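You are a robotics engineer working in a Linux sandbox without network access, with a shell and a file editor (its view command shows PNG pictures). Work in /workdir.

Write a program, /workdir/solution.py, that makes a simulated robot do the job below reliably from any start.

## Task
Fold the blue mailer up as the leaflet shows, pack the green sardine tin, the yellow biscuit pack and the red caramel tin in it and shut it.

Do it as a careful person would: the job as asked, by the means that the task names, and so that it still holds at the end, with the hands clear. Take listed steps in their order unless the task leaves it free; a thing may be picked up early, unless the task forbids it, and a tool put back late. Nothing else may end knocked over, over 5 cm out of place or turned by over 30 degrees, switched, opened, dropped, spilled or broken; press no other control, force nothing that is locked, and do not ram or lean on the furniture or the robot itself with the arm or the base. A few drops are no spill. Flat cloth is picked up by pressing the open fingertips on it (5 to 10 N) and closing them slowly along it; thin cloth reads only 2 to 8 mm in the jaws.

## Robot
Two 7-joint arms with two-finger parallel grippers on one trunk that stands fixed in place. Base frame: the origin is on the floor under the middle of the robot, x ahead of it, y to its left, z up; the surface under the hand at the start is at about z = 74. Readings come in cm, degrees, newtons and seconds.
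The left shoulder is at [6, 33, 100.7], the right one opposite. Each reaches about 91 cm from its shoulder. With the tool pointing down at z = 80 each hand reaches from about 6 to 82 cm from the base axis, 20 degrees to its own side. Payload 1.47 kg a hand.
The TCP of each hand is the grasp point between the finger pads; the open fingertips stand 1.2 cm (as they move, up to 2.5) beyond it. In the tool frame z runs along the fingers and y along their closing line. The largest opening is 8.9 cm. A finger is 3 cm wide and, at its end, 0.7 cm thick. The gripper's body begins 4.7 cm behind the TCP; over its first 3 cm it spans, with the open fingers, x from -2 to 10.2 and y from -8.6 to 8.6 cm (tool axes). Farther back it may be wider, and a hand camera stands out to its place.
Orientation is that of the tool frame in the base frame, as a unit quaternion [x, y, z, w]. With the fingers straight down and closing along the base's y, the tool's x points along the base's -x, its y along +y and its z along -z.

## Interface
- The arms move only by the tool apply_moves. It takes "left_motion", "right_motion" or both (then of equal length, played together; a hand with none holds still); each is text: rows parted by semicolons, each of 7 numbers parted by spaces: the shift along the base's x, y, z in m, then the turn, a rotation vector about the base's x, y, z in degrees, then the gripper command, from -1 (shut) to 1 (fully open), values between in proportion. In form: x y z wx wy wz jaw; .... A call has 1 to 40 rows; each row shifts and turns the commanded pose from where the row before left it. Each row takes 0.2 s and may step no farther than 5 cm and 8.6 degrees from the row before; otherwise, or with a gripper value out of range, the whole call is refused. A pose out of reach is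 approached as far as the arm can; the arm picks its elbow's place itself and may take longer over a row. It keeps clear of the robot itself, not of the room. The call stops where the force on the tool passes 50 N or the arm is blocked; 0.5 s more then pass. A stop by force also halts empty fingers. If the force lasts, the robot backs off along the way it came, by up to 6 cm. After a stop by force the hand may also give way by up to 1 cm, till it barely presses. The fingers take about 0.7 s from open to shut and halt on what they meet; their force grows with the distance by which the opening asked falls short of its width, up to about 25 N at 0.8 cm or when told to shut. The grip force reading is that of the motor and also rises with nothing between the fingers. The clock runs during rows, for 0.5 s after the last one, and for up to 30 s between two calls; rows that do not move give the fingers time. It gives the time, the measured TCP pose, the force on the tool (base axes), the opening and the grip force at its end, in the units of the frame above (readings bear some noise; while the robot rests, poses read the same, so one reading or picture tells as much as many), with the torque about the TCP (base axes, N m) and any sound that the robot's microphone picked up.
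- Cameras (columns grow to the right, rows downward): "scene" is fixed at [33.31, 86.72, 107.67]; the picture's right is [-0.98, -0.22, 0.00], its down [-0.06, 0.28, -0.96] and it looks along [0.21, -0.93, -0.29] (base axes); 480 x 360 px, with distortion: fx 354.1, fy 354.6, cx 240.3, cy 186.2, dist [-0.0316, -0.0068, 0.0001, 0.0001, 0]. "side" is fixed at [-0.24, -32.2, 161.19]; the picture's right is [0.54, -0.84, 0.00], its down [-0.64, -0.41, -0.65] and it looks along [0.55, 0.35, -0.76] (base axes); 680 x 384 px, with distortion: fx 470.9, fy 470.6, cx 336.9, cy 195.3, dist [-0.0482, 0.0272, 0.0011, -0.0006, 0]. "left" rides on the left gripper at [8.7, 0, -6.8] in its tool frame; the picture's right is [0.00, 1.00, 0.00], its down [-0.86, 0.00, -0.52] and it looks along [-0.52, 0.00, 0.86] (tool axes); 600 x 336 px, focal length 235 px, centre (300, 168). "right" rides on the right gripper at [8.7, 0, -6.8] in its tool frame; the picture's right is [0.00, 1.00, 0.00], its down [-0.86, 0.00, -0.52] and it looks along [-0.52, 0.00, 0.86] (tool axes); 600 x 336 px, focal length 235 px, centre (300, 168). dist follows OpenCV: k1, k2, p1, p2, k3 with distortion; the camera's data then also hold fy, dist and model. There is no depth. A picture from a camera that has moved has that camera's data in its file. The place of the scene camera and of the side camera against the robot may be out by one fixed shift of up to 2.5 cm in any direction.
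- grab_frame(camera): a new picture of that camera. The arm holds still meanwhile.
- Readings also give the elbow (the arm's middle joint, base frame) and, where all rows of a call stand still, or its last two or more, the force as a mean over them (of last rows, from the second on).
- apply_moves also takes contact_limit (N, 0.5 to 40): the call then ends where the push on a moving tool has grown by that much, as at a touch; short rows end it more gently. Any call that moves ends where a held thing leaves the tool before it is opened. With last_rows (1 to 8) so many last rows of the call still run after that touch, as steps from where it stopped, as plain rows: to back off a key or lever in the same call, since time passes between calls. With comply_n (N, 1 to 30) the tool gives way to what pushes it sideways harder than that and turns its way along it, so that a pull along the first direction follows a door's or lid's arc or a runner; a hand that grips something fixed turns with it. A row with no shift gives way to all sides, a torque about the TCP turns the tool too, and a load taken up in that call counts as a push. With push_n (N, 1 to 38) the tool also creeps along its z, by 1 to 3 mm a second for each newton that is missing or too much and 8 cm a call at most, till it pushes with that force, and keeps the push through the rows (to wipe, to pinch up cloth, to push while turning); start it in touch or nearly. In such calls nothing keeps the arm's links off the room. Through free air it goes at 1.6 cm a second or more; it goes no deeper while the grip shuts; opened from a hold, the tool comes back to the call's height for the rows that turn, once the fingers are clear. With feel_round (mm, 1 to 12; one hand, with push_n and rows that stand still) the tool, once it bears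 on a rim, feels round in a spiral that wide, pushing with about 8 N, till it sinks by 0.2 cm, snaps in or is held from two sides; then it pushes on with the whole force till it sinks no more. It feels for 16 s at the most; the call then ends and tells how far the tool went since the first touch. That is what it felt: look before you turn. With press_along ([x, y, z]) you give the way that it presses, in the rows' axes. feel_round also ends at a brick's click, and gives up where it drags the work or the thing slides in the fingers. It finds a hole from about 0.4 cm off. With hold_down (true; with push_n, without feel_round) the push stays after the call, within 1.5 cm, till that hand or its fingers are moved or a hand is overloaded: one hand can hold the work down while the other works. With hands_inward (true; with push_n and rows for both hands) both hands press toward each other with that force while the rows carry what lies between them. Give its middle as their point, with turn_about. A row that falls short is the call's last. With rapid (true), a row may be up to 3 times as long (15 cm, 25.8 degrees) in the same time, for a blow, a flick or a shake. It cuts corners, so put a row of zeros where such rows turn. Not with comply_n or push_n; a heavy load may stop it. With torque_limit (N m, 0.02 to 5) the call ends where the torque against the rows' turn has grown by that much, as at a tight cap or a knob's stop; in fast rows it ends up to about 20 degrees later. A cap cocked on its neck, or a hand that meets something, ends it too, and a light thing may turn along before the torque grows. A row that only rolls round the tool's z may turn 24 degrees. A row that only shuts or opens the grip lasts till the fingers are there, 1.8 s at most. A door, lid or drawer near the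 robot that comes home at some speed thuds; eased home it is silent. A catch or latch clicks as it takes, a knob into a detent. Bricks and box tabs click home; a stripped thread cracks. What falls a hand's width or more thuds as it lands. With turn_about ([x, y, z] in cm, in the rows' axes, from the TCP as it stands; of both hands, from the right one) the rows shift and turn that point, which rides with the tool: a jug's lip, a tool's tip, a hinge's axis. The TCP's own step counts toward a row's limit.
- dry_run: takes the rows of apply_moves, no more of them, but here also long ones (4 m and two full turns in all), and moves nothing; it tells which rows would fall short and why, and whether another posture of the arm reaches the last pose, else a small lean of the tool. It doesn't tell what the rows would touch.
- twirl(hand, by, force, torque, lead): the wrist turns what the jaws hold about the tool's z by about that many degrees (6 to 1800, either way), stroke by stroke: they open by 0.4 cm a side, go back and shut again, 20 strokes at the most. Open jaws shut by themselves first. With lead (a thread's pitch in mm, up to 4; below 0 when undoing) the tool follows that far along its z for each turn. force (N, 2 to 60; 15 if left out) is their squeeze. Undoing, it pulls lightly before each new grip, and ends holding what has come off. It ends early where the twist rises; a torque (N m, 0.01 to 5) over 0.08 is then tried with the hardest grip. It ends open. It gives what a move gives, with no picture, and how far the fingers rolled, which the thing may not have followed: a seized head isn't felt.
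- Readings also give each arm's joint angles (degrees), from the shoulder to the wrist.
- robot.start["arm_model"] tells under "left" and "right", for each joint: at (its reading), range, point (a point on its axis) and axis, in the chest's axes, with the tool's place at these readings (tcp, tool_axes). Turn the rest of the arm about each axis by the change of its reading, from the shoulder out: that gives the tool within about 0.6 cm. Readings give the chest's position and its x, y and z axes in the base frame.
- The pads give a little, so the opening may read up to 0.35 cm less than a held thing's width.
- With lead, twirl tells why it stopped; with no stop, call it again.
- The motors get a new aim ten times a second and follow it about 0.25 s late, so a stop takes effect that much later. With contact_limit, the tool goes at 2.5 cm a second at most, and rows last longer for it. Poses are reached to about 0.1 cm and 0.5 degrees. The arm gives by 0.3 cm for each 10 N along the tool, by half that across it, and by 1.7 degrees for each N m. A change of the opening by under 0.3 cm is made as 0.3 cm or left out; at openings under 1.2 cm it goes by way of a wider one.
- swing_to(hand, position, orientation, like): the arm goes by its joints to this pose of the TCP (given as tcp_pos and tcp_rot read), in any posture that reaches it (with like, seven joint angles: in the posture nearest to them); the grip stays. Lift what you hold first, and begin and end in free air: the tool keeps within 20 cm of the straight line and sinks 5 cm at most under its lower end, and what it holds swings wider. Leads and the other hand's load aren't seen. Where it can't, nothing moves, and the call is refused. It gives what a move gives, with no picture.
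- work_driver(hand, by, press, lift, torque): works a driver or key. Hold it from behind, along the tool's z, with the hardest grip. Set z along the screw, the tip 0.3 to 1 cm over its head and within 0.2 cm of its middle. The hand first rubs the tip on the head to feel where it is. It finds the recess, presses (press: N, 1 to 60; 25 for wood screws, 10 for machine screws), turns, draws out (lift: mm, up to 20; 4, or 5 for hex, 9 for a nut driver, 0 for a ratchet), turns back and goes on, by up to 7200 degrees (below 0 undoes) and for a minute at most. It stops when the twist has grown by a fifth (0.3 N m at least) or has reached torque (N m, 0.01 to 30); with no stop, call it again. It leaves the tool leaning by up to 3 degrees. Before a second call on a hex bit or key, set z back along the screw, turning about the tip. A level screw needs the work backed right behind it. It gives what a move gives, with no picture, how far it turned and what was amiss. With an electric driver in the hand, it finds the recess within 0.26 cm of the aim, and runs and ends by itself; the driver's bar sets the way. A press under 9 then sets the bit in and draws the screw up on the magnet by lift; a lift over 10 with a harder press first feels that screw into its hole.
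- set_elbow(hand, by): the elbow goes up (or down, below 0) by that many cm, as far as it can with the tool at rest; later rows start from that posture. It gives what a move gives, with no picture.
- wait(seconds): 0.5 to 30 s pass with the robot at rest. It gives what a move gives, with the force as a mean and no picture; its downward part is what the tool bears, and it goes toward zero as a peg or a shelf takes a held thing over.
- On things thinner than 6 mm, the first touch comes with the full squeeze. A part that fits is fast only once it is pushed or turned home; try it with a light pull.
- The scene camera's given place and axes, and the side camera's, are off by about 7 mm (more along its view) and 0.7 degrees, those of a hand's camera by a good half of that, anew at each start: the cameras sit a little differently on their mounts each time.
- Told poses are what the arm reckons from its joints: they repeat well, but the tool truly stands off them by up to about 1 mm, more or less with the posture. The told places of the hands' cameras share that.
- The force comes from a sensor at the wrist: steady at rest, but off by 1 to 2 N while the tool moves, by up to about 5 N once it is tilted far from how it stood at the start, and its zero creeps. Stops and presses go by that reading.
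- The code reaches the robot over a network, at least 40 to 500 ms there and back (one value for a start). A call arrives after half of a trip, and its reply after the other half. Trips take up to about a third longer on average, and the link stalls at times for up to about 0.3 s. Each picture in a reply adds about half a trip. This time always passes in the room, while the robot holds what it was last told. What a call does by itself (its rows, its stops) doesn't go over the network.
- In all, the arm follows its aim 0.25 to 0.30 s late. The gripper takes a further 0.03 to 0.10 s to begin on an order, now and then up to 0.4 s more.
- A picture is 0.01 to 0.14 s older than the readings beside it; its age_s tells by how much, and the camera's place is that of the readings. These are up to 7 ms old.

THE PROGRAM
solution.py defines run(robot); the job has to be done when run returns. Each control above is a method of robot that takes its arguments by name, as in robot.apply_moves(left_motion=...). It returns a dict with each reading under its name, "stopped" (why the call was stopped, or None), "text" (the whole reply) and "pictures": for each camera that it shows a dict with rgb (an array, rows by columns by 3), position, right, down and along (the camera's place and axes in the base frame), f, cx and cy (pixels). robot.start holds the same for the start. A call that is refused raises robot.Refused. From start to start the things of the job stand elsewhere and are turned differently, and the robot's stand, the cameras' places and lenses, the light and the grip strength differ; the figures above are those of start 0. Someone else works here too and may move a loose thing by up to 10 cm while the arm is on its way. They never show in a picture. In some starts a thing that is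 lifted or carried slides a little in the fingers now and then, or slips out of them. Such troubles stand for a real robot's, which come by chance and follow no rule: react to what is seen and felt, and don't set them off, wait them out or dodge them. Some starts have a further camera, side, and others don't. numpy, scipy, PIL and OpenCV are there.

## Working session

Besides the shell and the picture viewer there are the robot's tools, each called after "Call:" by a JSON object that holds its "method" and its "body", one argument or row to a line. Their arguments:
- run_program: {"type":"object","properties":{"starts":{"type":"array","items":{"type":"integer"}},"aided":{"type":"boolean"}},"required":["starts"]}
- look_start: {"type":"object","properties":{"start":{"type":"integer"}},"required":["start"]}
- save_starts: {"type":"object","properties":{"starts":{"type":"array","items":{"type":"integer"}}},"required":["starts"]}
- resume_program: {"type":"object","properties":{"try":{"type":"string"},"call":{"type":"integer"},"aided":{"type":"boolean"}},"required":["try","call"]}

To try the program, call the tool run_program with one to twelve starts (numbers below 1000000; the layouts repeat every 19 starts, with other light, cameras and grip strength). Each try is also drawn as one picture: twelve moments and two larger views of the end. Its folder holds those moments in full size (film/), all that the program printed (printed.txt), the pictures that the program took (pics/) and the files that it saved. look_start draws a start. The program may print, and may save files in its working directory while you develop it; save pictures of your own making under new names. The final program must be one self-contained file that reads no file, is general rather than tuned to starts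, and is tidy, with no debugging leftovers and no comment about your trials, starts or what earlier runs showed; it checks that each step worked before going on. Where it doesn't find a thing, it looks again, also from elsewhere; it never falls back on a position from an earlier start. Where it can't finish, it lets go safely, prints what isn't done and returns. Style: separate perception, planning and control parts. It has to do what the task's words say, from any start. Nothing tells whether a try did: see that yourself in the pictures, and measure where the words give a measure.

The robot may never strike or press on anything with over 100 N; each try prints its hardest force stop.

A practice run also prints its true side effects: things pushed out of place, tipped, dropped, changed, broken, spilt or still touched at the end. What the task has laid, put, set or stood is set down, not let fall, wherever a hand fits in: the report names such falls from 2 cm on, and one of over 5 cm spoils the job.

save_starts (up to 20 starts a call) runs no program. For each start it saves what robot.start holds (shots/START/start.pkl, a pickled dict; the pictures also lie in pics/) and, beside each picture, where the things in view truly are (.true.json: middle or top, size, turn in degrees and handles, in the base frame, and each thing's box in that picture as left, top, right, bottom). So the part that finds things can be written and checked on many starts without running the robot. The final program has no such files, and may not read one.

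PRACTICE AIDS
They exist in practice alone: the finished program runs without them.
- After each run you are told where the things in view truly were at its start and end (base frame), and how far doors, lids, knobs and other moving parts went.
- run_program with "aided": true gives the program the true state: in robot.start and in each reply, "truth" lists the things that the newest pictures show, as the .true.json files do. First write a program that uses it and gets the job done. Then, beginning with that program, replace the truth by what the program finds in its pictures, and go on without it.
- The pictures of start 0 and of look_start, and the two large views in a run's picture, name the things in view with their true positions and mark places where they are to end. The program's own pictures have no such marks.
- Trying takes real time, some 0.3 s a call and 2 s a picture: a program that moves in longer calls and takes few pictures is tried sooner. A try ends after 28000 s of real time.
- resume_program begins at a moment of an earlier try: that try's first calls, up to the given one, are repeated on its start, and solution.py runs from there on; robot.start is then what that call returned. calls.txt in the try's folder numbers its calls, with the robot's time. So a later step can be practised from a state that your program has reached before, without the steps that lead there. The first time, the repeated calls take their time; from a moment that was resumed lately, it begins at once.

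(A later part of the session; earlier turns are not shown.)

```bash
cd /workdir; ls; ls runs | tail -20; wc -l src/*.py; cat src/0_geometry.py
```

```text
B
L
S
V
X
dev
geo_truth.py
ls_truth.py
pics
runs
shots
solution.py
src
start0
057_start3
057_start4
057_start6
058_start4
059_start0
060_start0
061_start0
062_start0
063_start0
065_start0
066_start1
066_start2
067_start1
067_start2
067_start3
067_start4
067_start5
067_start6
067_start7
067_start8
  195 src/0_geometry.py
  298 src/1_perception.py
  286 src/2_poses.py
  299 src/3_planning.py
  245 src/4_control.py
  582 src/5_job.py
 1905 total
"""Folds the mailer up from its flat blank, packs the three goods in it and shuts it.

Lengths are in cm, angles in degrees and forces in N. The mailer's frame lies on the table under the middle of its
floor, with X towards the right wall and Y towards the lid.

Parts: geometry (the shapes of the things), perception (fits these shapes to pictures), planning (hand poses and
where the mailer should stand for each stage), control (moves the arms) and the job (its steps and their checks).
"""
import re
from collections import namedtuple
from contextlib import suppress
from copy import copy
from itertools import chain, islice, product

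import cv2
import numpy as np
from scipy.spatial.transform import Rotation

# ======================================================================================================================
# Geometry
# ======================================================================================================================

SIDES = {'left': -1, 'right': 1}
TABLE_HEIGHT = 74.0


def vec(*values):
    return np.array(values, float)


def unit(v):
    return np.asarray(v, float) / np.linalg.norm(v)


def sin(angle):
    return np.sin(np.radians(angle))


def cos(angle):
    return np.cos(np.radians(angle))


def wrap(angle, period=360):
    return (angle + period / 2) % period - period / 2


def heading(azimuth):
    return vec(cos(azimuth), sin(azimuth), 0)


def azimuth_of(v):
    return np.degrees(np.arctan2(v[1], v[0]))


def rot_x(angle):
    c, s = cos(angle), sin(angle)
    return vec((1, 0, 0), (0, c, -s), (0, s, c))


def rot_y(angle):
    c, s = cos(angle), sin(angle)
    return vec((c, 0, s), (0, 1, 0), (-s, 0, c))


def rot_z(angle):
    c, s = cos(angle), sin(angle)
    return vec((c, -s, 0), (s, c, 0), (0, 0, 1))


def rot(vector):
    """The rotation matrix of a rotation vector."""
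    return cv2.Rodrigues(np.radians(vector, dtype=float))[0]


def rot_vector(matrix):
    return np.degrees(cv2.Rodrigues(np.ascontiguousarray(matrix))[0][:, 0])


UP = vec(0, 0, 1)

# A panel hangs on its parent at `origin`, turned by `turn` in the parent's plane. In its own frame x runs along that
# crease, y away from it and z out of the face that ends up inside. Outlines are convex.
Panel = namedtuple('Panel', 'name parent origin turn outline')


class Shape:
    """A tree of flat panels of one colour. Its state is a dict of x, y, z, yaw and each crease's angle.

    A `sided` shape is the top of a thing whose sides show the same colour where they are lit.
    """

    def __init__(self, colour, panels, thickness, rise, sided=False):
        self.colour, self.panels, self.half, self.rise, self.sided = colour, panels, thickness / 2, rise, sided
        self.names = [panel.name for panel in panels]
        self.outlines = [cv2.convexHull(np.float32(panel.outline))[:, 0].astype(float) for panel in panels]
        owners, points, normals, self.bounds = [], [], [], []
        for index, outline in enumerate(self.outlines):
            edges = np.roll(outline, -1, 0) - outline
            outward = np.array([unit((dy, -dx)) for dx, dy in edges])
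            self.bounds.append((outward, (outward * outline).sum(1)))
            for corner, edge, normal in zip(outline, edges, outward):
                count = max(1, round(np.linalg.norm(edge) / 0.7))
                points += [corner + edge * (k + 0.5) / count for k in range(count)]
                normals += [normal] * count
                owners += [index] * count
        self.owners, self.points, self.normals = np.array(owners), np.array(points), np.array(normals)

    def frames(self, state):
        """The rotations and origins of all panels' mid-planes in the base frame."""
        rotations, origins = [rot_z(state['yaw'])], [vec(state['x'], state['y'], state['z'] + self.rise)]
        for panel in self.panels[1:]:
            parent = self.names.index(panel.parent)
            origins.append(origins[parent] + rotations[parent][:, :2] @ panel.origin)
            rotations.append(rotations[parent] @ rot_z(panel.turn) @ rot_x(state[panel.name]))
        return np.array(rotations), np.array(origins)

    def rim(self, state):
        """Points along all panels' outlines in the base frame."""
        rotations, origins = self.frames(state)
        return origins[self.owners] + np.einsum('nij,nj->ni', rotations[self.owners, :, :2], self.points)


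def mirrored(points):
    return list(points) + [(-x, y) for x, y in points]


def mailer_panels():
    panels = [Panel('floor', None, None, 0, mirrored([(10.9, -6.65), (10.9, 6.65)])),
              Panel('front', 'floor', (0, -6.65), 180, mirrored([(10.5, -0.1), (10.5, 7.5)])),
              Panel('back', 'floor', (0, 6.65), 0, mirrored([(10.5, -0.1), (10.5, 7.5)])),
              Panel('lid', 'back', (0, 7.5), 0, mirrored([(9.7, -0.1), (9.7, 12.95)])),
              Panel('tuck', 'lid', (0, 12.95), 0,
                    mirrored([(9.25, -0.1), (9.25, 4.9), (8.95, 5.85), (8.25, 6.6), (7.25, 6.9)]))]
    ear = [(0.3, 0), (7.3, 0), (7.03, 3.8), (5.68, 6.25), (0.8, 6.25), (0.3, 5.8)]
    wing = [(0.1, 0), (12.37, 0), (10.07, 6.58), (5.85, 6.58), (3.8, 5.32), (2.03, 3.72), (0.7, 1.85)]
    for side, m in SIDES.items():
        panels += [
            Panel(f'{side} front ear', 'front', (-m * 10.5, 0), m * 90, [(m * x, y) for x, y in ear]),
            Panel(f'{side} back ear', 'back', (m * 10.5, 0), -m * 90, [(-m * x, y) for x, y in ear]),
            Panel(f'{side} wing', 'lid', (m * 9.7, 0), -m * 90, [(-m * x, y) for x, y in wing]),
            Panel(f'{side} outer wall', 'floor', (m * 10.82, 0), -m * 90, mirrored([(6.8, -0.1), (6.8, 7.55)])),
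            Panel(f'{side} wall top', f'{side} outer wall', (0, 7.51), 0, mirrored([(6.35, 0), (6.35, 0.69)])),
            Panel(f'{side} inner wall', f'{side} wall top', (0, 0.69), 0, mirrored([(6.35, 0), (6.05, 7.3)]))]
    return panels


MAILER = Shape('blue', mailer_panels(), thickness=0.3, rise=0.15)
FLAT = dict.fromkeys(MAILER.names[1:], 0.0)
PLACE = ('x', 'y', 'yaw')
GOOD_HEIGHT, BOARD_HEIGHT, FLOOR_HEIGHT = 2.0, 1.0, 0.3


def top_face(colour, outline, sided=True):
    return Shape(colour, [Panel('top', None, None, 0, outline)], 0, GOOD_HEIGHT, sided)


# The shape of a good is the coloured part of its top. The z of its state is that of its foot.
Good = namedtuple('Good', 'name length width rounding shape')
SARDINES = Good('green sardine tin', 10.2, 5.6, 0.6, top_face('green', mirrored([(4.3, -2.3), (4.3, 2.3)]), sided=False))
BISCUITS = Good('yellow biscuit pack', 11.0, 5.0, 0.0, top_face('yellow', mirrored([(5.5, -2.5), (5.5, 2.5)])))
CARAMELS = Good('red caramel tin', 5.5, 5.5, 2.75, top_face('red', [2.75 * heading(a)[:2] for a in range(0, 360, 15)]))
GOODS = (SARDINES, BISCUITS, CARAMELS)


class Block(namedtuple('Block', 'x y yaw length width rounding top')):
    """A thing's footprint, a rectangle with round corners, and the height of its top."""

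    def distance(self, points):
        """How far outside the footprint the points lie; below 0 inside it."""
        offsets = abs((points[..., :2] - (self.x, self.y)) @ rot_z(self.yaw)[:2, :2])
        beyond = offsets - vec(self.length, self.width) / 2 + self.rounding
        return np.linalg.norm(np.maximum(beyond, 0), axis=-1) + np.minimum(beyond.max(-1), 0) - self.rounding

    def outline(self):
        core = vec(self.length, self.width) / 2 - self.rounding
        points = [core * (along, across) + self.rounding * unit(way)
                  for along, across in product(np.linspace(-1, 1, 11), (-1, 1))
                  for way in ([(0, across)] if abs(along) < 1 else [(0, across), (along, across), (along, 0)])]
        return vec(*points) @ rot_z(-self.yaw)[:2, :2] + (self.x, self.y)


def footprint(good, state):
    return Block(state['x'], state['y'], state['yaw'], good.length, good.width, good.rounding, state['z'] + GOOD_HEIGHT)


def place_of(state):
    return vec(state['x'], state['y'], state['z'])


def relative(state, mailer):
    """A thing's state in the mailer's frame."""
    x, y, z = (place_of(state) - place_of(mailer)) @ rot_z(mailer['yaw'])
    return dict(x=x, y=y, z=z, yaw=state['yaw'] - mailer['yaw'])
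```

```bash
cd /workdir; cat src/1_perception.py
```

```text
# ======================================================================================================================
# Perception
# ======================================================================================================================

# For each colour: the contrast that shows it, as (more, less) of the channels; the ratio of their difference to their
# sum at which a pixel is undecided; and how far from that ratio it is sure.
COLOURS = {'blue': (lambda r, g, b: (b, r), 0.06, 0.2),
           'red': (lambda r, g, b: (r, g), 0.33, 0.1),
           'green': (lambda r, g, b: (g, np.maximum(r, b)), 0.02, 0.07),
           'yellow': (lambda r, g, b: (np.minimum(g, r), b), 0.38, 0.08)}

Fit = namedtuple('Fit', 'state mount support share')


class View:
    """A picture with its camera. `mount` corrects the told camera by a shift and a turn in its own axes."""

    def __init__(self, picture, mount=np.zeros(6)):
        self.rgb = cv2.GaussianBlur(np.float32(picture['rgb']), (0, 0), 0.7)
        self.size = vec(*self.rgb.shape[1::-1])
        self.focal, self.centre = picture['f'], vec(picture['cx'], picture['cy']) - 0.5
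        self.told_position = vec(*picture['position'])
        self.told_axes = vec(picture['right'], picture['down'], picture['along'])
        self.maps, self.strictness = {}, 0
        self.set_mount(mount)

    def stricter(self, by):
        """The same view, asking for that much purer colours."""
        view = copy(self)
        view.maps, view.strictness = {}, by
        return view

    def set_mount(self, mount):
        self.mount = mount
        self.position = self.told_position + mount[:3] @ self.told_axes
        self.axes = rot(mount[3:]) @ self.told_axes

    def in_camera(self, points):
        return (points - self.position) @ self.axes.T

    def pixels_of(self, seen):
        return self.centre + self.focal * seen[..., :2] / np.maximum(seen[..., 2:], 1e-3)

    def project(self, points):
        return self.pixels_of(self.in_camera(points))

    def on_plane(self, pixels, height):
        """Where the rays through these pixels meet a level plane."""
        rays = np.c_[(pixels - self.centre) / self.focal, np.ones(len(pixels))] @ self.axes
        return self.position + rays * (height - self.position[2]) / np.minimum(rays[:, 2:], -1e-3)

    def shows(self, pixels, border=0):
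        return ((pixels >= border) & (pixels <= self.size - 1 - border)).all(-1)

    def colour(self, name):
        """Two maps of a colour: a vote from -1 (not it) to 1 (it), and its contrast, which mixes linearly."""
        if name not in self.maps:
            channels, undecided, sure = COLOURS[name]
            more, less = channels(*cv2.split(self.rgb))
            contrast = more - less - (undecided + self.strictness) * (more + less + 12)
            if name != 'blue':
                contrast = cv2.morphologyEx(contrast, cv2.MORPH_CLOSE, np.ones((5, 5), np.uint8))
            self.maps[name] = np.clip(contrast / (more + less + 12) / sure, -1, 1), contrast
        return self.maps[name]


def sample(image, pixels):
    return cv2.remap(image, np.float32(pixels), None, cv2.INTER_LINEAR)


def clip_near(polygon, near=2.0):
    """The part of a polygon (camera axes) that lies in front of the camera."""
    if polygon[:, 2].min() >= near:
        return polygon
    kept = []
    for a, b in zip(polygon, np.roll(polygon, -1, 0)):
        if a[2] >= near:
            kept.append(a)
        if (a[2] >= near) != (b[2] >= near):
            kept.append(a + (b - a) * (near - a[2]) / (b[2] - a[2]))
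    return np.array(kept)


def silhouette(shape, state, view):
    """The pixels that the shape covers in its own colour."""
    mask = np.zeros(view.rgb.shape[:2], np.uint8)
    for R, origin, outline in zip(*shape.frames(state), shape.outlines):
        lift = R[:, 2] * shape.half * np.sign((view.position - origin) @ R[:, 2])
        seen = clip_near(view.in_camera(origin + lift + outline @ R[:, :2].T))
        if len(seen) > 2:
            cv2.fillConvexPoly(mask, cv2.convexHull(np.int32(16 * view.pixels_of(seen))), 1, shift=4)
    return mask


def agreement(shape, state, views):
    """The sum of the colour's votes over all pixels that the shape covers."""
    total = 0.0
    for view in views:
        mask = silhouette(shape, state, view)
        total += cv2.mean(view.colour(shape.colour)[0], mask)[0] * cv2.countNonZero(mask)
    return total


def climb(shape, state, views, steps=(4, 2, 1, 0.5)):
    """Shifts and turns the shape for as long as it covers its colour better."""
    best = agreement(shape, state, views)
    for step in steps:
        before = None
        while best != before:
            before = best
            for (key, scale), sign in product((('x', 1), ('y', 1), ('yaw', 2.5)), (1, -1)):
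                moved = {**state, key: state[key] + sign * scale * step}
                score = agreement(shape, moved, views)
                if score > best:
                    state, best = moved, score
    return best, state


def scan_crease(state, views, crease, angles):
    """The crease's angle that explains the pictures best; where they leave it open, the one nearest the expected."""
    def merit(angle):
        return agreement(MAILER, {**state, crease: angle}, views) - 2 * abs(angle - state[crease])
    return {**state, crease: float(max(angles, key=merit))}


def first_hits(shape, state, eye, targets, skip):
    """How far each ray from the eye gets before it meets a panel, in parts of the way to its target."""
    rays, nearest = targets - eye, np.full(len(targets), np.inf)
    for index, (R, origin, (outward, limits)) in enumerate(zip(*shape.frames(state), shape.bounds)):
        start, way = (eye - origin) @ R, rays @ R
        part = -start[2] / (way[:, 2] + 1e-12)
        inside = ((start[:2] + part[:, None] * way[:, :2]) @ outward.T <= limits).all(1)
        nearest = np.where(inside & (part > 0) & (skip != index), np.minimum(nearest, part), nearest)
    return nearest


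class Contour:
    """The points of a shape's outline that a view should show against another colour, and where it does."""

    def __init__(self, shape, state, view, reach):
        self.shape, self.view = shape, view
        rotations, origins = (part[shape.owners] for part in shape.frames(state))
        middle = shape.rim(state)
        normal = rotations[:, :, 2]
        outward = np.einsum('nij,nj->ni', rotations[:, :, :2], shape.normals)
        self.lift = np.sign(((view.position - middle) * normal).sum(1)) * shape.half
        edge = middle + normal * self.lift[:, None]
        pixels = view.project(edge)
        tangent = view.project(edge + 0.1 * np.cross(normal, outward)) - pixels
        across = tangent[:, ::-1] * (1, -1) / (np.linalg.norm(tangent, axis=1, keepdims=True) + 1e-9)
        spread = ((view.project(edge + 0.1 * outward) - pixels) * across).sum(1)
        across *= np.sign(spread)[:, None]
        usable = view.shows(pixels, 4) & (view.in_camera(edge)[:, 2] > 3) & (abs(spread) > 0.1)
        usable &= sample(silhouette(shape, state, view), (pixels + 2.5 * across)[None])[0] == 0
        usable &= first_hits(shape, state, view.position, middle - 0.2 * outward, shape.owners) > 0.98
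        if shape.sided and reach > 3:
            usable &= ((view.position - middle) * outward).sum(1) < 0
        self.chosen = np.flatnonzero(usable)
        self.expected = len(self.chosen)
        self.across, self.found = across[usable], pixels[usable]
        if self.expected:
            self.search(reach)

    def search(self, reach):
        """Moves each point along its normal to the nearest place where the colour ends, or drops it."""
        offsets = np.arange(-reach - 3, reach + 3.5, 0.5)
        lines = self.found[:, None] + offsets[:, None] * self.across[:, None]
        votes, contrast = (sample(image, lines) for image in self.view.colour(self.shape.colour))
        votes[~self.view.shows(lines)] = np.nan
        step = np.nan_to_num(np.minimum(votes[:, :-12], votes[:, 2:-10]) - votes[:, 10:-2], nan=-2)
        best = np.argmax(np.minimum(step, 1.5) - 0.02 * abs(offsets[6:-6]), 1)
        rows = np.arange(len(best))
        window = contrast[rows[:, None], best[:, None] + np.arange(13)]
        slopes = np.maximum(window[:, :-1] - window[:, 1:], 0) ** 2 + 1e-6
        offset = offsets[best] + slopes @ (np.arange(12) + 0.5) / 2 / slopes.sum(1)
        clear = (step[rows, best] > 1.25) & (votes[rows, best + 2] > 0.4)
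        self.chosen, self.across = self.chosen[clear], self.across[clear]
        self.found = self.found[clear] + offset[clear, None] * self.across

    def misses(self, rotations, origins):
        """How many pixels the outline is off at each point."""
        owners = self.shape.owners[self.chosen]
        local = np.c_[self.shape.points[self.chosen], self.lift[self.chosen]]
        edge = origins[owners] + np.einsum('nij,nj->ni', rotations[owners], local)
        return ((self.view.project(edge) - self.found) * self.across).sum(1)


def refine(shape, state, views, spreads, calibrate=False):
    """Fits the outline to the colour's edges. `spreads` tells which values are free, and how uncertain.

    With `calibrate` the views' common camera mount is fitted as well.
    """
    keys = list(spreads)
    prior, spread = vec(*(state[key] for key in keys)), vec(*spreads.values())
    if calibrate:
        prior, spread = np.r_[prior, np.zeros(6)], np.r_[spread, [0.4] * 3, [0.4] * 3]

    def unpack(values):
        for view in views if calibrate else ():
            view.set_mount(values[-6:])
        return {**state, **dict(zip(keys, values.tolist()))}

    def misses(values):
        frames = shape.frames(unpack(values))
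        return np.concatenate([contour.misses(*frames) for contour in contours])

    values = prior
    for reach, scale in ((12, 5), (8, 3), (5, 1.5), (3, 0.8), (3, 0.8)):
        contours = [Contour(shape, unpack(values), view, reach) for view in views]
        off = misses(values)
        slopes = np.array([(misses(values + nudge) - off) / 0.01 for nudge in 0.01 * np.eye(len(values))]).T
        change = np.zeros(len(values))
        for _ in range(4):
            weights = 0.5 / (scale ** 2 + (off + slopes @ change) ** 2)
            change = np.linalg.solve((slopes.T * weights) @ slopes + np.diag(spread ** -2),
                                     (prior - values) / spread ** 2 - (slopes.T * weights) @ off)
        values = values + change
    support = int((abs(misses(values)) < 1.5).sum())
    return Fit(unpack(values), views[0].mount, support, support / max(1, sum(c.expected for c in contours)))


def table_map(view, image, xs, ys, height):
    """An image of the view resampled onto the table's plane, rows along x; nan where the view doesn't reach."""
    seen = view.in_camera(np.stack(np.broadcast_arrays(xs[:, None], ys[None], height), -1))
    pixels = view.pixels_of(seen)
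    return np.where(view.shows(pixels) & (seen[..., 2] > 1), sample(image, pixels), np.nan)


def find_mailer(views, state):
    """Searches the whole table for the mailer, folded as in `state`. Gives its rough state, or None."""
    xs, ys = np.arange(12.0, 90), np.arange(-70.0, 80)
    votes = np.nansum([table_map(view, view.colour('blue')[0], xs, ys, state['z']) for view in views], 0)
    count, _, stats, centres = cv2.connectedComponentsWithStats(np.uint8(votes > 0.5))
    if count < 2 or stats[1:, cv2.CC_STAT_AREA].max() < 100:
        return None
    column, row = centres[1 + stats[1:, cv2.CC_STAT_AREA].argmax()]
    seeds = [{**state, 'x': xs[0] + row, 'y': ys[0] + column, 'yaw': yaw} for yaw in range(-180, 180, 30)]
    best = max((climb(MAILER, seed, views, (4, 2)) for seed in seeds), key=lambda result: result[0])
    return climb(MAILER, best[1], views, (1, 0.5))[1]


def track_mailer(views, state, doubts):
    """Fits the mailer to the views, beginning with the expected state. The creases in doubt may be at any angle."""
    def fitted(state):
        for crease in doubts * min(2, len(doubts)):
            state = scan_crease(state, views, crease, np.arange(0, 130, 4))
        off_the_table = MAILER.frames(state)[0][:, 2, 2] < 0.999
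        spreads = {name: 4 for name, raised in zip(MAILER.names, off_the_table) if raised}
        return refine(MAILER, state, views, {**spreads, **dict.fromkeys(doubts, 10), 'x': 1, 'y': 1, 'yaw': 3})

    fit = fitted(state)
    if fit.share < 0.6:
        fit = max(fit, fitted(climb(MAILER, state, views)[1]), key=lambda fit: fit.support)
    return fit


def blobs_like(shape, view, height):
    """Rough states for the patches of the shape's colour that have about its size."""
    size = np.sort(np.ptp(shape.outlines[0], axis=0))
    blobs = cv2.findContours(np.uint8(view.colour(shape.colour)[0] > 0), cv2.RETR_EXTERNAL, cv2.CHAIN_APPROX_SIMPLE)[0]
    for blob in sorted(blobs, key=cv2.contourArea, reverse=True)[:6]:
        corners = view.on_plane(blob[:, 0], height + shape.rise)[:, :2]
        (x, y), sides, angle = cv2.minAreaRect(np.float32(corners))
        if (0.6 * size < np.sort(sides)).all() and (np.sort(sides) < 1.3 * size + 3).all() and np.hypot(x, y) < 95:
            yield dict(x=x, y=y, z=height, yaw=angle if sides[0] > sides[1] else angle + 90)


def find_good(good, view, heights, expected=None):
    """Searches a view for a good whose foot is at one of these heights. Gives its state, or None."""
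    shape, fits = good.shape, []
    for variant in map(view.stricter, (0, -0.07, 0.07, -0.13)):
        seeds = [seed for z in heights for seed in blobs_like(shape, variant, z)]
        for seed in seeds + [{**expected, 'z': z} for z in heights if expected]:
            seed = climb(shape, seed, [variant], (1, 0.5, 0.25))[1]
            fit = refine(shape, seed, [variant], dict(x=2, y=2, yaw=10))
            filled = agreement(shape, fit.state, [variant]) > 0.25 * silhouette(shape, fit.state, variant).sum()
            if filled and fit.share > 0.4 and fit.support > 0.3 * len(shape.points):
                fits.append(fit)
        if any(fit.share > 0.7 for fit in fits):
            break
    return max(fits, key=lambda fit: fit.support).state if fits else None


def find_table_edge(views, state):
    """The x of the table's front edge: the line across the pictures from which on they show bright wood."""
    xs, ys = np.arange(12, state['x'] - 3, 0.25), state['y'] + np.arange(-45.0, 46)
    steps = []
    for view in views:
        blue = view.colour('blue')
        near_blue = cv2.dilate(np.uint8(blue[0] > 0), np.ones((5, 5), np.uint8)) > 0
        wood = np.where(near_blue, np.nan, np.log(np.maximum(view.rgb[..., 0] - view.rgb[..., 2], 0) + 10))
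        strip = table_map(view, np.float32(wood), xs, ys, state['z'])
        steps.append(strip[6:] - strip[:-6])
    steps = np.concatenate(steps, 1)
    merit = np.nansum(np.clip(steps, -0.6, 0.6), 1) / (np.isfinite(steps).sum(1) + 20)
    return xs[3 + merit.argmax()] if merit.max() > 0.15 else None
```

```bash
cd /workdir; cat src/2_poses.py
```

```text
# ======================================================================================================================
# Planning: hand poses. They are given for the right hand in the mailer's frame; the left hand takes their mirror image.
# ======================================================================================================================

Pose = namedtuple('Pose', 'position rotation width')
OPEN = 8.87
FINGER = 0.65
X, Y = vec(1, 0, 0), vec(0, 1, 0)
GATE = vec(26, -10, 22)
LID_CREASE = vec(0, 6.65, 7.65)


class Frame:
    """The mailer's frame as one hand uses it."""

    def __init__(self, state, side):
        self.origin = place_of(state)
        self.axes = rot_z(state['yaw']) * (SIDES[side], 1, 1)
        self.flip = (1, SIDES[side], 1)

    def to_base(self, pose):
        return Pose(self.origin + self.axes @ pose.position, self.axes @ pose.rotation * self.flip, pose.width)

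    def to_local(self, pose):
        return Pose((pose.position - self.origin) @ self.axes, self.axes.T @ pose.rotation * self.flip, pose.width)


def tip_length(width):
    """How far the fingertips stand beyond the TCP at this opening."""
    return np.sqrt(5.5 ** 2 - (width / 2 - 0.9) ** 2) - 2.99


def tips_of(pose):
    return pose.position + pose.rotation[:, 2] * tip_length(pose.width)


def downward(camera, lean=0, towards=0):
    """The fingers down, the camera at this azimuth, the hand leaning towards another."""
    return rot(lean * heading(towards + 90)) @ rot_z(camera - 180) @ np.diag([-1.0, 1.0, -1.0])


def fingers_at(point, rotation, width=0.0, pad=None, inset=(0, 0)):
    """The pose with the middle between the fingertips at a point.

    With `pad`, a direction, the tip of the finger on that side is there instead, or the spot `inset` across and up it.
    """
    offset = vec(0, 0, tip_length(width) - inset[1])
    if pad is not None:
        offset[1] = np.sign(rotation[:, 1] @ pad) * (width / 2 + inset[0])
    return Pose(vec(*point) - rotation @ offset, rotation, width)


def shifted(pose, by, width=None):
    return Pose(pose.position + by, pose.rotation, pose.width if width is None else width)


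def over_box(x, y, z, width=0.0):
    """The attitude in which a hand fits into the box: the jaws across it, the camera over the front wall."""
    return fingers_at((x, y, z), downward(270), width)


def at_gate(pose):
    """The same attitude at the spot beside the mailer where a hand is free to turn."""
    return fingers_at(GATE, pose.rotation, pose.width)


def lookouts():
    return [fingers_at(point, downward(camera), OPEN) for point, camera in (
        ((22, -8, 26), 285), ((22, -8, 26), 255), ((26, -4, 26), 0), ((16, -10, 30), 255), ((30, -8, 20), 340))]


def floor_press(stage):
    """Fingers over the blank, ready to press it on the table without being in the other hand's way."""
    return {'drag': fingers_at((14.6, 0, 1.5), downward(180), OPEN),
            'front': fingers_at((0, 3, 1.5), downward(90, 35)),
            'back': fingers_at((3, 0, 1.5), downward(180, 25)),
            'side': fingers_at((22.5, 0, 1.5), downward(0), OPEN)}[stage]


# A flat panel is pried up by a pad that presses on its free edge and follows the arc round its crease.
Pry = namedtuple('Pry', 'edge normal away radius angles push camera width lean')
PRY_FRONT = Pry(vec(6.5, -14.15, 0), 270, 270, 7.5, (0, 4, 8, 12, 16, 20, 25, 30, 35), 11, 0, OPEN, 3)
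PRY_BACK = Pry(vec(12, 25.85, 0), 71.6, 90, 19.2, (0, 3, 7, 12, 18, 25, 33, 42), 6, 161.6, OPEN, 3)
PRY_SIDE = Pry(vec(26.35, 0, 0), 0, 0, 7.7, (0, 6, 13, 20, 28, 37, 47, 58), 8, 270, 7.0, 4)


def pry_turn(pry, angle):
    return rot(angle * heading(pry.away - 90))


def pry_pose(pry, angle, depth, height):
    """The pad `depth` into the edge of the panel at this angle."""
    arm, normal = pry.radius * heading(pry.away), heading(pry.normal)
    point = pry.edge - arm + pry_turn(pry, angle) @ (arm - depth * normal) + height * UP
    return fingers_at(point, downward(pry.camera, pry.lean, pry.normal), pry.width, pad=normal)


def pry_outline(pry):
    return [pry_pose(pry, 0, -0.7, 12), pry_pose(pry, 0, -0.7, 0), pry_pose(pry, pry.angles[-1], 0, 0)]


def front_push(angle):
    """The outer fingertip behind the front wall. While that is low, its edge rides up the pad ahead of this angle."""
    radius, lean = np.interp(angle, (4, 9, 65), (6.9, 6.35, 4.75)), np.interp(angle, (55, 100), (20, 0))
    point = vec(6.5, -6.65, 0.15) + rot_x(-angle) @ (0, -radius, -0.15)
    return fingers_at(point, downward(0, lean, 270), 5, pad=-Y)


def front_fold(top):
    """The way under the pried front wall, the sweep that folds it to `top`, and the way out."""
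    entry = [fingers_at((6.5, -15.3, z), downward(0, 20, 270), 5, pad=-Y) for z in (4, 0.45)]
    arc = [front_push(angle) for angle in (4, *np.linspace(9, top, 20))]
    return entry, arc, [front_push(angle) for angle in (125, 105, 85, 70)] + [shifted(front_push(70), 9 * UP)]


def front_hold(angle=90):
    """Open jaws come down over the front wall, which stands at about this angle, and shut on it upright."""
    over = -6.65 - 6 * cos(angle)
    return [fingers_at((6.5, y, z), downward(0), width) for y, z, width in (
        (over, 14, 5.5), (over, 4.95, 5.5), (-6.65, 4.95, 2.5), (-6.65, 4.95, 0))]


def lid_shovel(angle, x=12.6):
    """From the side, the lower finger under the lid's wing while back wall and lid stand at this angle."""
    along, normal = vec(0, cos(angle), sin(angle)), vec(0, -sin(angle), cos(angle))
    dip, skew = np.interp(angle, (0, 60), (36, 0)), np.interp(angle, (0, 80), (0, 28))
    z = -(cos(dip) * (cos(skew) * X + sin(skew) * along) + sin(dip) * normal)
    y = unit(normal - (normal @ z) * z)
    point = vec(x, 6.65, 0.15) + 16.5 * along + np.interp(angle, (0, 30), (0.8, -0.15)) * normal
    return fingers_at(point, np.c_[np.cross(y, z), y, z], np.interp(angle, (20, 70), (OPEN, 1.6)), pad=-normal)


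EAR_ATTITUDE = downward(270, 55)


def ear_push(end, angle, radius, height=1.7, gap=0.0):
    """Shut fingers behind the front (end -1) or back (+1) ear at this angle."""
    along, behind = vec(cos(angle), -end * sin(angle), 0), vec(sin(angle), end * cos(angle), 0)
    stand_off = 0.15 + gap + 0.37 * abs(behind[0]) + 1.6 * abs(behind[1])
    return fingers_at(vec(10.5, 7.15 if end > 0 else -6.65, height) + radius * along + stand_off * behind, EAR_ATTITUDE)


def ear_fold(end, top):
    """The way to the ear, the arc that folds it to `top` and the way out."""
    behind = ear_push(end, 0, 4.3, gap=2)
    entry = [shifted(behind, 12 * UP), behind] if end < 0 else [
        fingers_at((19.5, 0, 2.5), EAR_ATTITUDE), ear_push(end, 0, 9, 2.5, 2), behind]
    arc = [ear_push(end, a, np.interp(a, (80, 135), (4.3, 4.9))) for a in np.linspace(0, top, 13)]
    return entry, arc, [arc[-3], arc[-5], fingers_at((15, 2 * end, 2), EAR_ATTITUDE)]


def in_section(angle):
    """A direction in the upright plane through both side walls."""
    return vec(cos(angle), 0, sin(angle))


def side_raise():
    """One finger goes under the pried side, lifts it up and lets it back part way."""
    def under(outer, inner, radius, lean):
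        point = (vec(10.82, 0, 0.15) + 8.2 * in_section(outer) + radius * in_section(outer + inner)
                 + 0.15 * in_section(outer + inner - 90))
        return fingers_at(point, downward(270, lean), 5, pad=X)
    entry = [under(0, 30, 10.5, 15), under(0, 5, 8.6, 25)]
    lift = [under(0, 7, 6.8, 25), under(0, 18, 5.7, 25), under(0, 35, 4.8, 25)]
    lift += [under(angle, 40, 4.3, np.interp(angle, (15, 40), (25, 0))) for angle in range(10, 81, 10)]
    return entry, lift, [under(60, 30, 5, 0), fingers_at((18, 0, 18), downward(270), 5)]


def wall_push(outer, inner, radius, lean, width):
    """The leading fingertip on the inner wall; `inner` is that wall's angle against the outer one."""
    behind = in_section(outer + inner - 90)
    point = (vec(10.82, 0, 0.15) + 7.51 * in_section(outer) + 0.69 * in_section(outer + inner / 4)
             + radius * in_section(outer + inner) + 0.15 * behind)
    by_its_back = in_section(180 - lean) @ behind < 0
    return fingers_at(point, downward(270, lean), width, pad=-X, inset=(FINGER * by_its_back, 0))


def side_roll():
    """The way behind the raised side and the roll over the ears.

    The fingertip keeps sliding towards the inner wall's crease. Its friction then bends that crease and not the one
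    before the wall's top, so that the tabs swing in clear of the floor.
    """
    entry = [fingers_at((28, 0, z), downward(270, 20)) for z in (17, 4.5)]
    roll = [wall_push(a, np.interp(a, (30, 80), (20, 38)), 6.3, 20, np.interp(a, (45, 90), (0, OPEN)))
            for a in range(10, 91, 10)]
    for a in range(50, 171, 10):
        radius, lean = np.interp(a, (40, 90, 150, 170), (6.3, 5.3, 4.4, 3.9)), np.interp(a, (90, 140), (20, 0))
        width = (1 + radius * sin(a) + np.interp(a, (70, 90, 125), (5, 1.8, 0))) / cos(lean)
        roll.append(wall_push(np.interp(a, (90, 100), (91, 90)), a, radius, lean, min(OPEN, width)))
    return entry, roll


def round_wall(height, width):
    """The jaws round the middle of the double side wall, their tips at this height."""
    return over_box(10.45, 0, height, width)


def ear_press(angle, above=0.0):
    """A fingertip on the top edge of the back ear while the back wall stands at this angle."""
    point = (10.9, 3.07 - 3.2 * sin(angle) + 7.15 * cos(angle), 0.15 + 7 * sin(angle) + 3.2 * cos(angle) + above)
    return fingers_at(point, downward(0), 6.5)


def wall_hold():
    """Open jaws come down over the finished side wall and shut on it."""
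    return [over_box(10.47, -2.5, z, width) for z, width in ((14, 4), (4.2, 4), (4.2, 0))]


def wing_push(angle, radius, gap=0.0, above=0.0):
    """Shut fingers, nearly upright, behind the wing of the standing lid."""
    along, behind = vec(cos(angle), -sin(angle), 0), vec(sin(angle), cos(angle), 0)
    R = rot_x(np.interp(angle, (20, 130), (0, 32))) @ downward(270, 12)
    stand_off = 0.15 + gap + 1.6 * abs(behind @ R[:, 0]) + FINGER * abs(behind @ R[:, 1])
    return fingers_at(vec(9.7, 6.85, 13.4 + above) + radius * along + stand_off * behind, R)


def wing_fold(top):
    entry = [fingers_at((21, 0, 23), downward(270, 12)), wing_push(0, 6.5, 2.5, 9), wing_push(0, 5.2, 2.5)]
    arc = [wing_push(a, np.interp(a, (0, 60, 150), (5.2, 4.6, 5.0))) for a in np.linspace(0, top, 19)]
    return entry, arc, arc[-2:9:-2] + [wing_push(85, 4.5, 2), wing_push(70, 4.5, 8, 6)]


def along_lid(angle):
    return vec(0, -sin(angle), cos(angle))


def off_lid(angle):
    return vec(0, cos(angle), sin(angle))


def tuck_fork(angle, roll, width, x=6.0):
    """From the side, the jaws as a fork round the tuck flap of the standing lid."""
    across = -along_lid(roll)
    point = LID_CREASE + vec(x, 0.15, 12.95) + 4 * along_lid(angle)
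    return fingers_at(point, np.c_[across, np.cross(-X, across), -X], width)


def tuck_fold(top):
    arc = [tuck_fork(a, a + 17, 1.3) for a in np.linspace(13, top, 14)]
    entry = [tuck_fork(0, 30, 4.5, 22), tuck_fork(0, 30, 4.5)]
    return entry, arc, arc[-2:6:-1] + [tuck_fork(58, 62, 4), tuck_fork(58, 62, 4), tuck_fork(58, 62, 4, 22)]


def straddle(lid, tuck, lean, slack):
    """From above, one fingertip on the tuck flap and the other on the lid."""
    edge = LID_CREASE + 12.95 * along_lid(lid)
    front = edge + 3.8 * along_lid(lid + tuck) + 0.15 * off_lid(lid + tuck)
    rearward = rot_x(lean) @ Y
    to_lid = (0.15 - (front - LID_CREASE) @ off_lid(lid)) / (rearward @ off_lid(lid))
    width = min(OPEN, max(to_lid, (edge - front) @ rearward + 0.3) + slack)
    return fingers_at(front, rot_x(lean) @ downward(0), width, pad=-rearward)


def lid_press(angle, lean=0, width=OPEN):
    point = LID_CREASE + 7.2 * along_lid(angle) + 0.15 * off_lid(angle)
    return fingers_at(point, rot_x(lean) @ downward(0), width, pad=Y)


def lid_shut(start=0):
    """The way over the lid, the swing that steers the tuck flap in behind the front wall, and the press home."""
    swing = [straddle(max(lid, start), *stage) for lid, *stage in (
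        (0, 25, 0, 4), (0, 55, 0, 2.8), (2, 70, 0, 2), (5, 85, 0, 1.6), (10, 98, 0, 1), (20, 108, 0, 0.3),
        (30, 116, 0, 0), (40, 121, 3, 0), (50, 121, 8, 0), (56, 120, 11, 0), (62, 117, 14, 0), (68, 108, 17, 0))]
    entry = [fingers_at((18, -3, 29), downward(0), 7), shifted(swing[0], 5 * UP), swing[0]]
    return entry, swing[1:], [lid_press(69, 8, 7.5)] + [lid_press(angle) for angle in (70, 76, 82, 87, 90, 92)]


def wall_press():
    """Both fingertips over the outer edge of the side wall's top, the hand leaning out of the lid's way."""
    return fingers_at((11.75, -0.5, 8.8), downward(0, 18), 8)


def lid_lookout():
    """Before the standing lid, from where both wings are seen against the table."""
    return over_box(0, -3.5, 17)


def hand_corners(pose):
    """The outermost points of the fingers and of the gripper's body."""
    half = pose.width / 2
    corners = [(x, side * y, z) for side in (-1, 0, 1) for xs, y, z in (
        ((-1.5, 1.5), half + FINGER, tip_length(pose.width)), ((-2, 4, 10.2), half + 4.2, -4.7)) for x in xs]
    return pose.position + vec(*corners) @ pose.rotation.T
```

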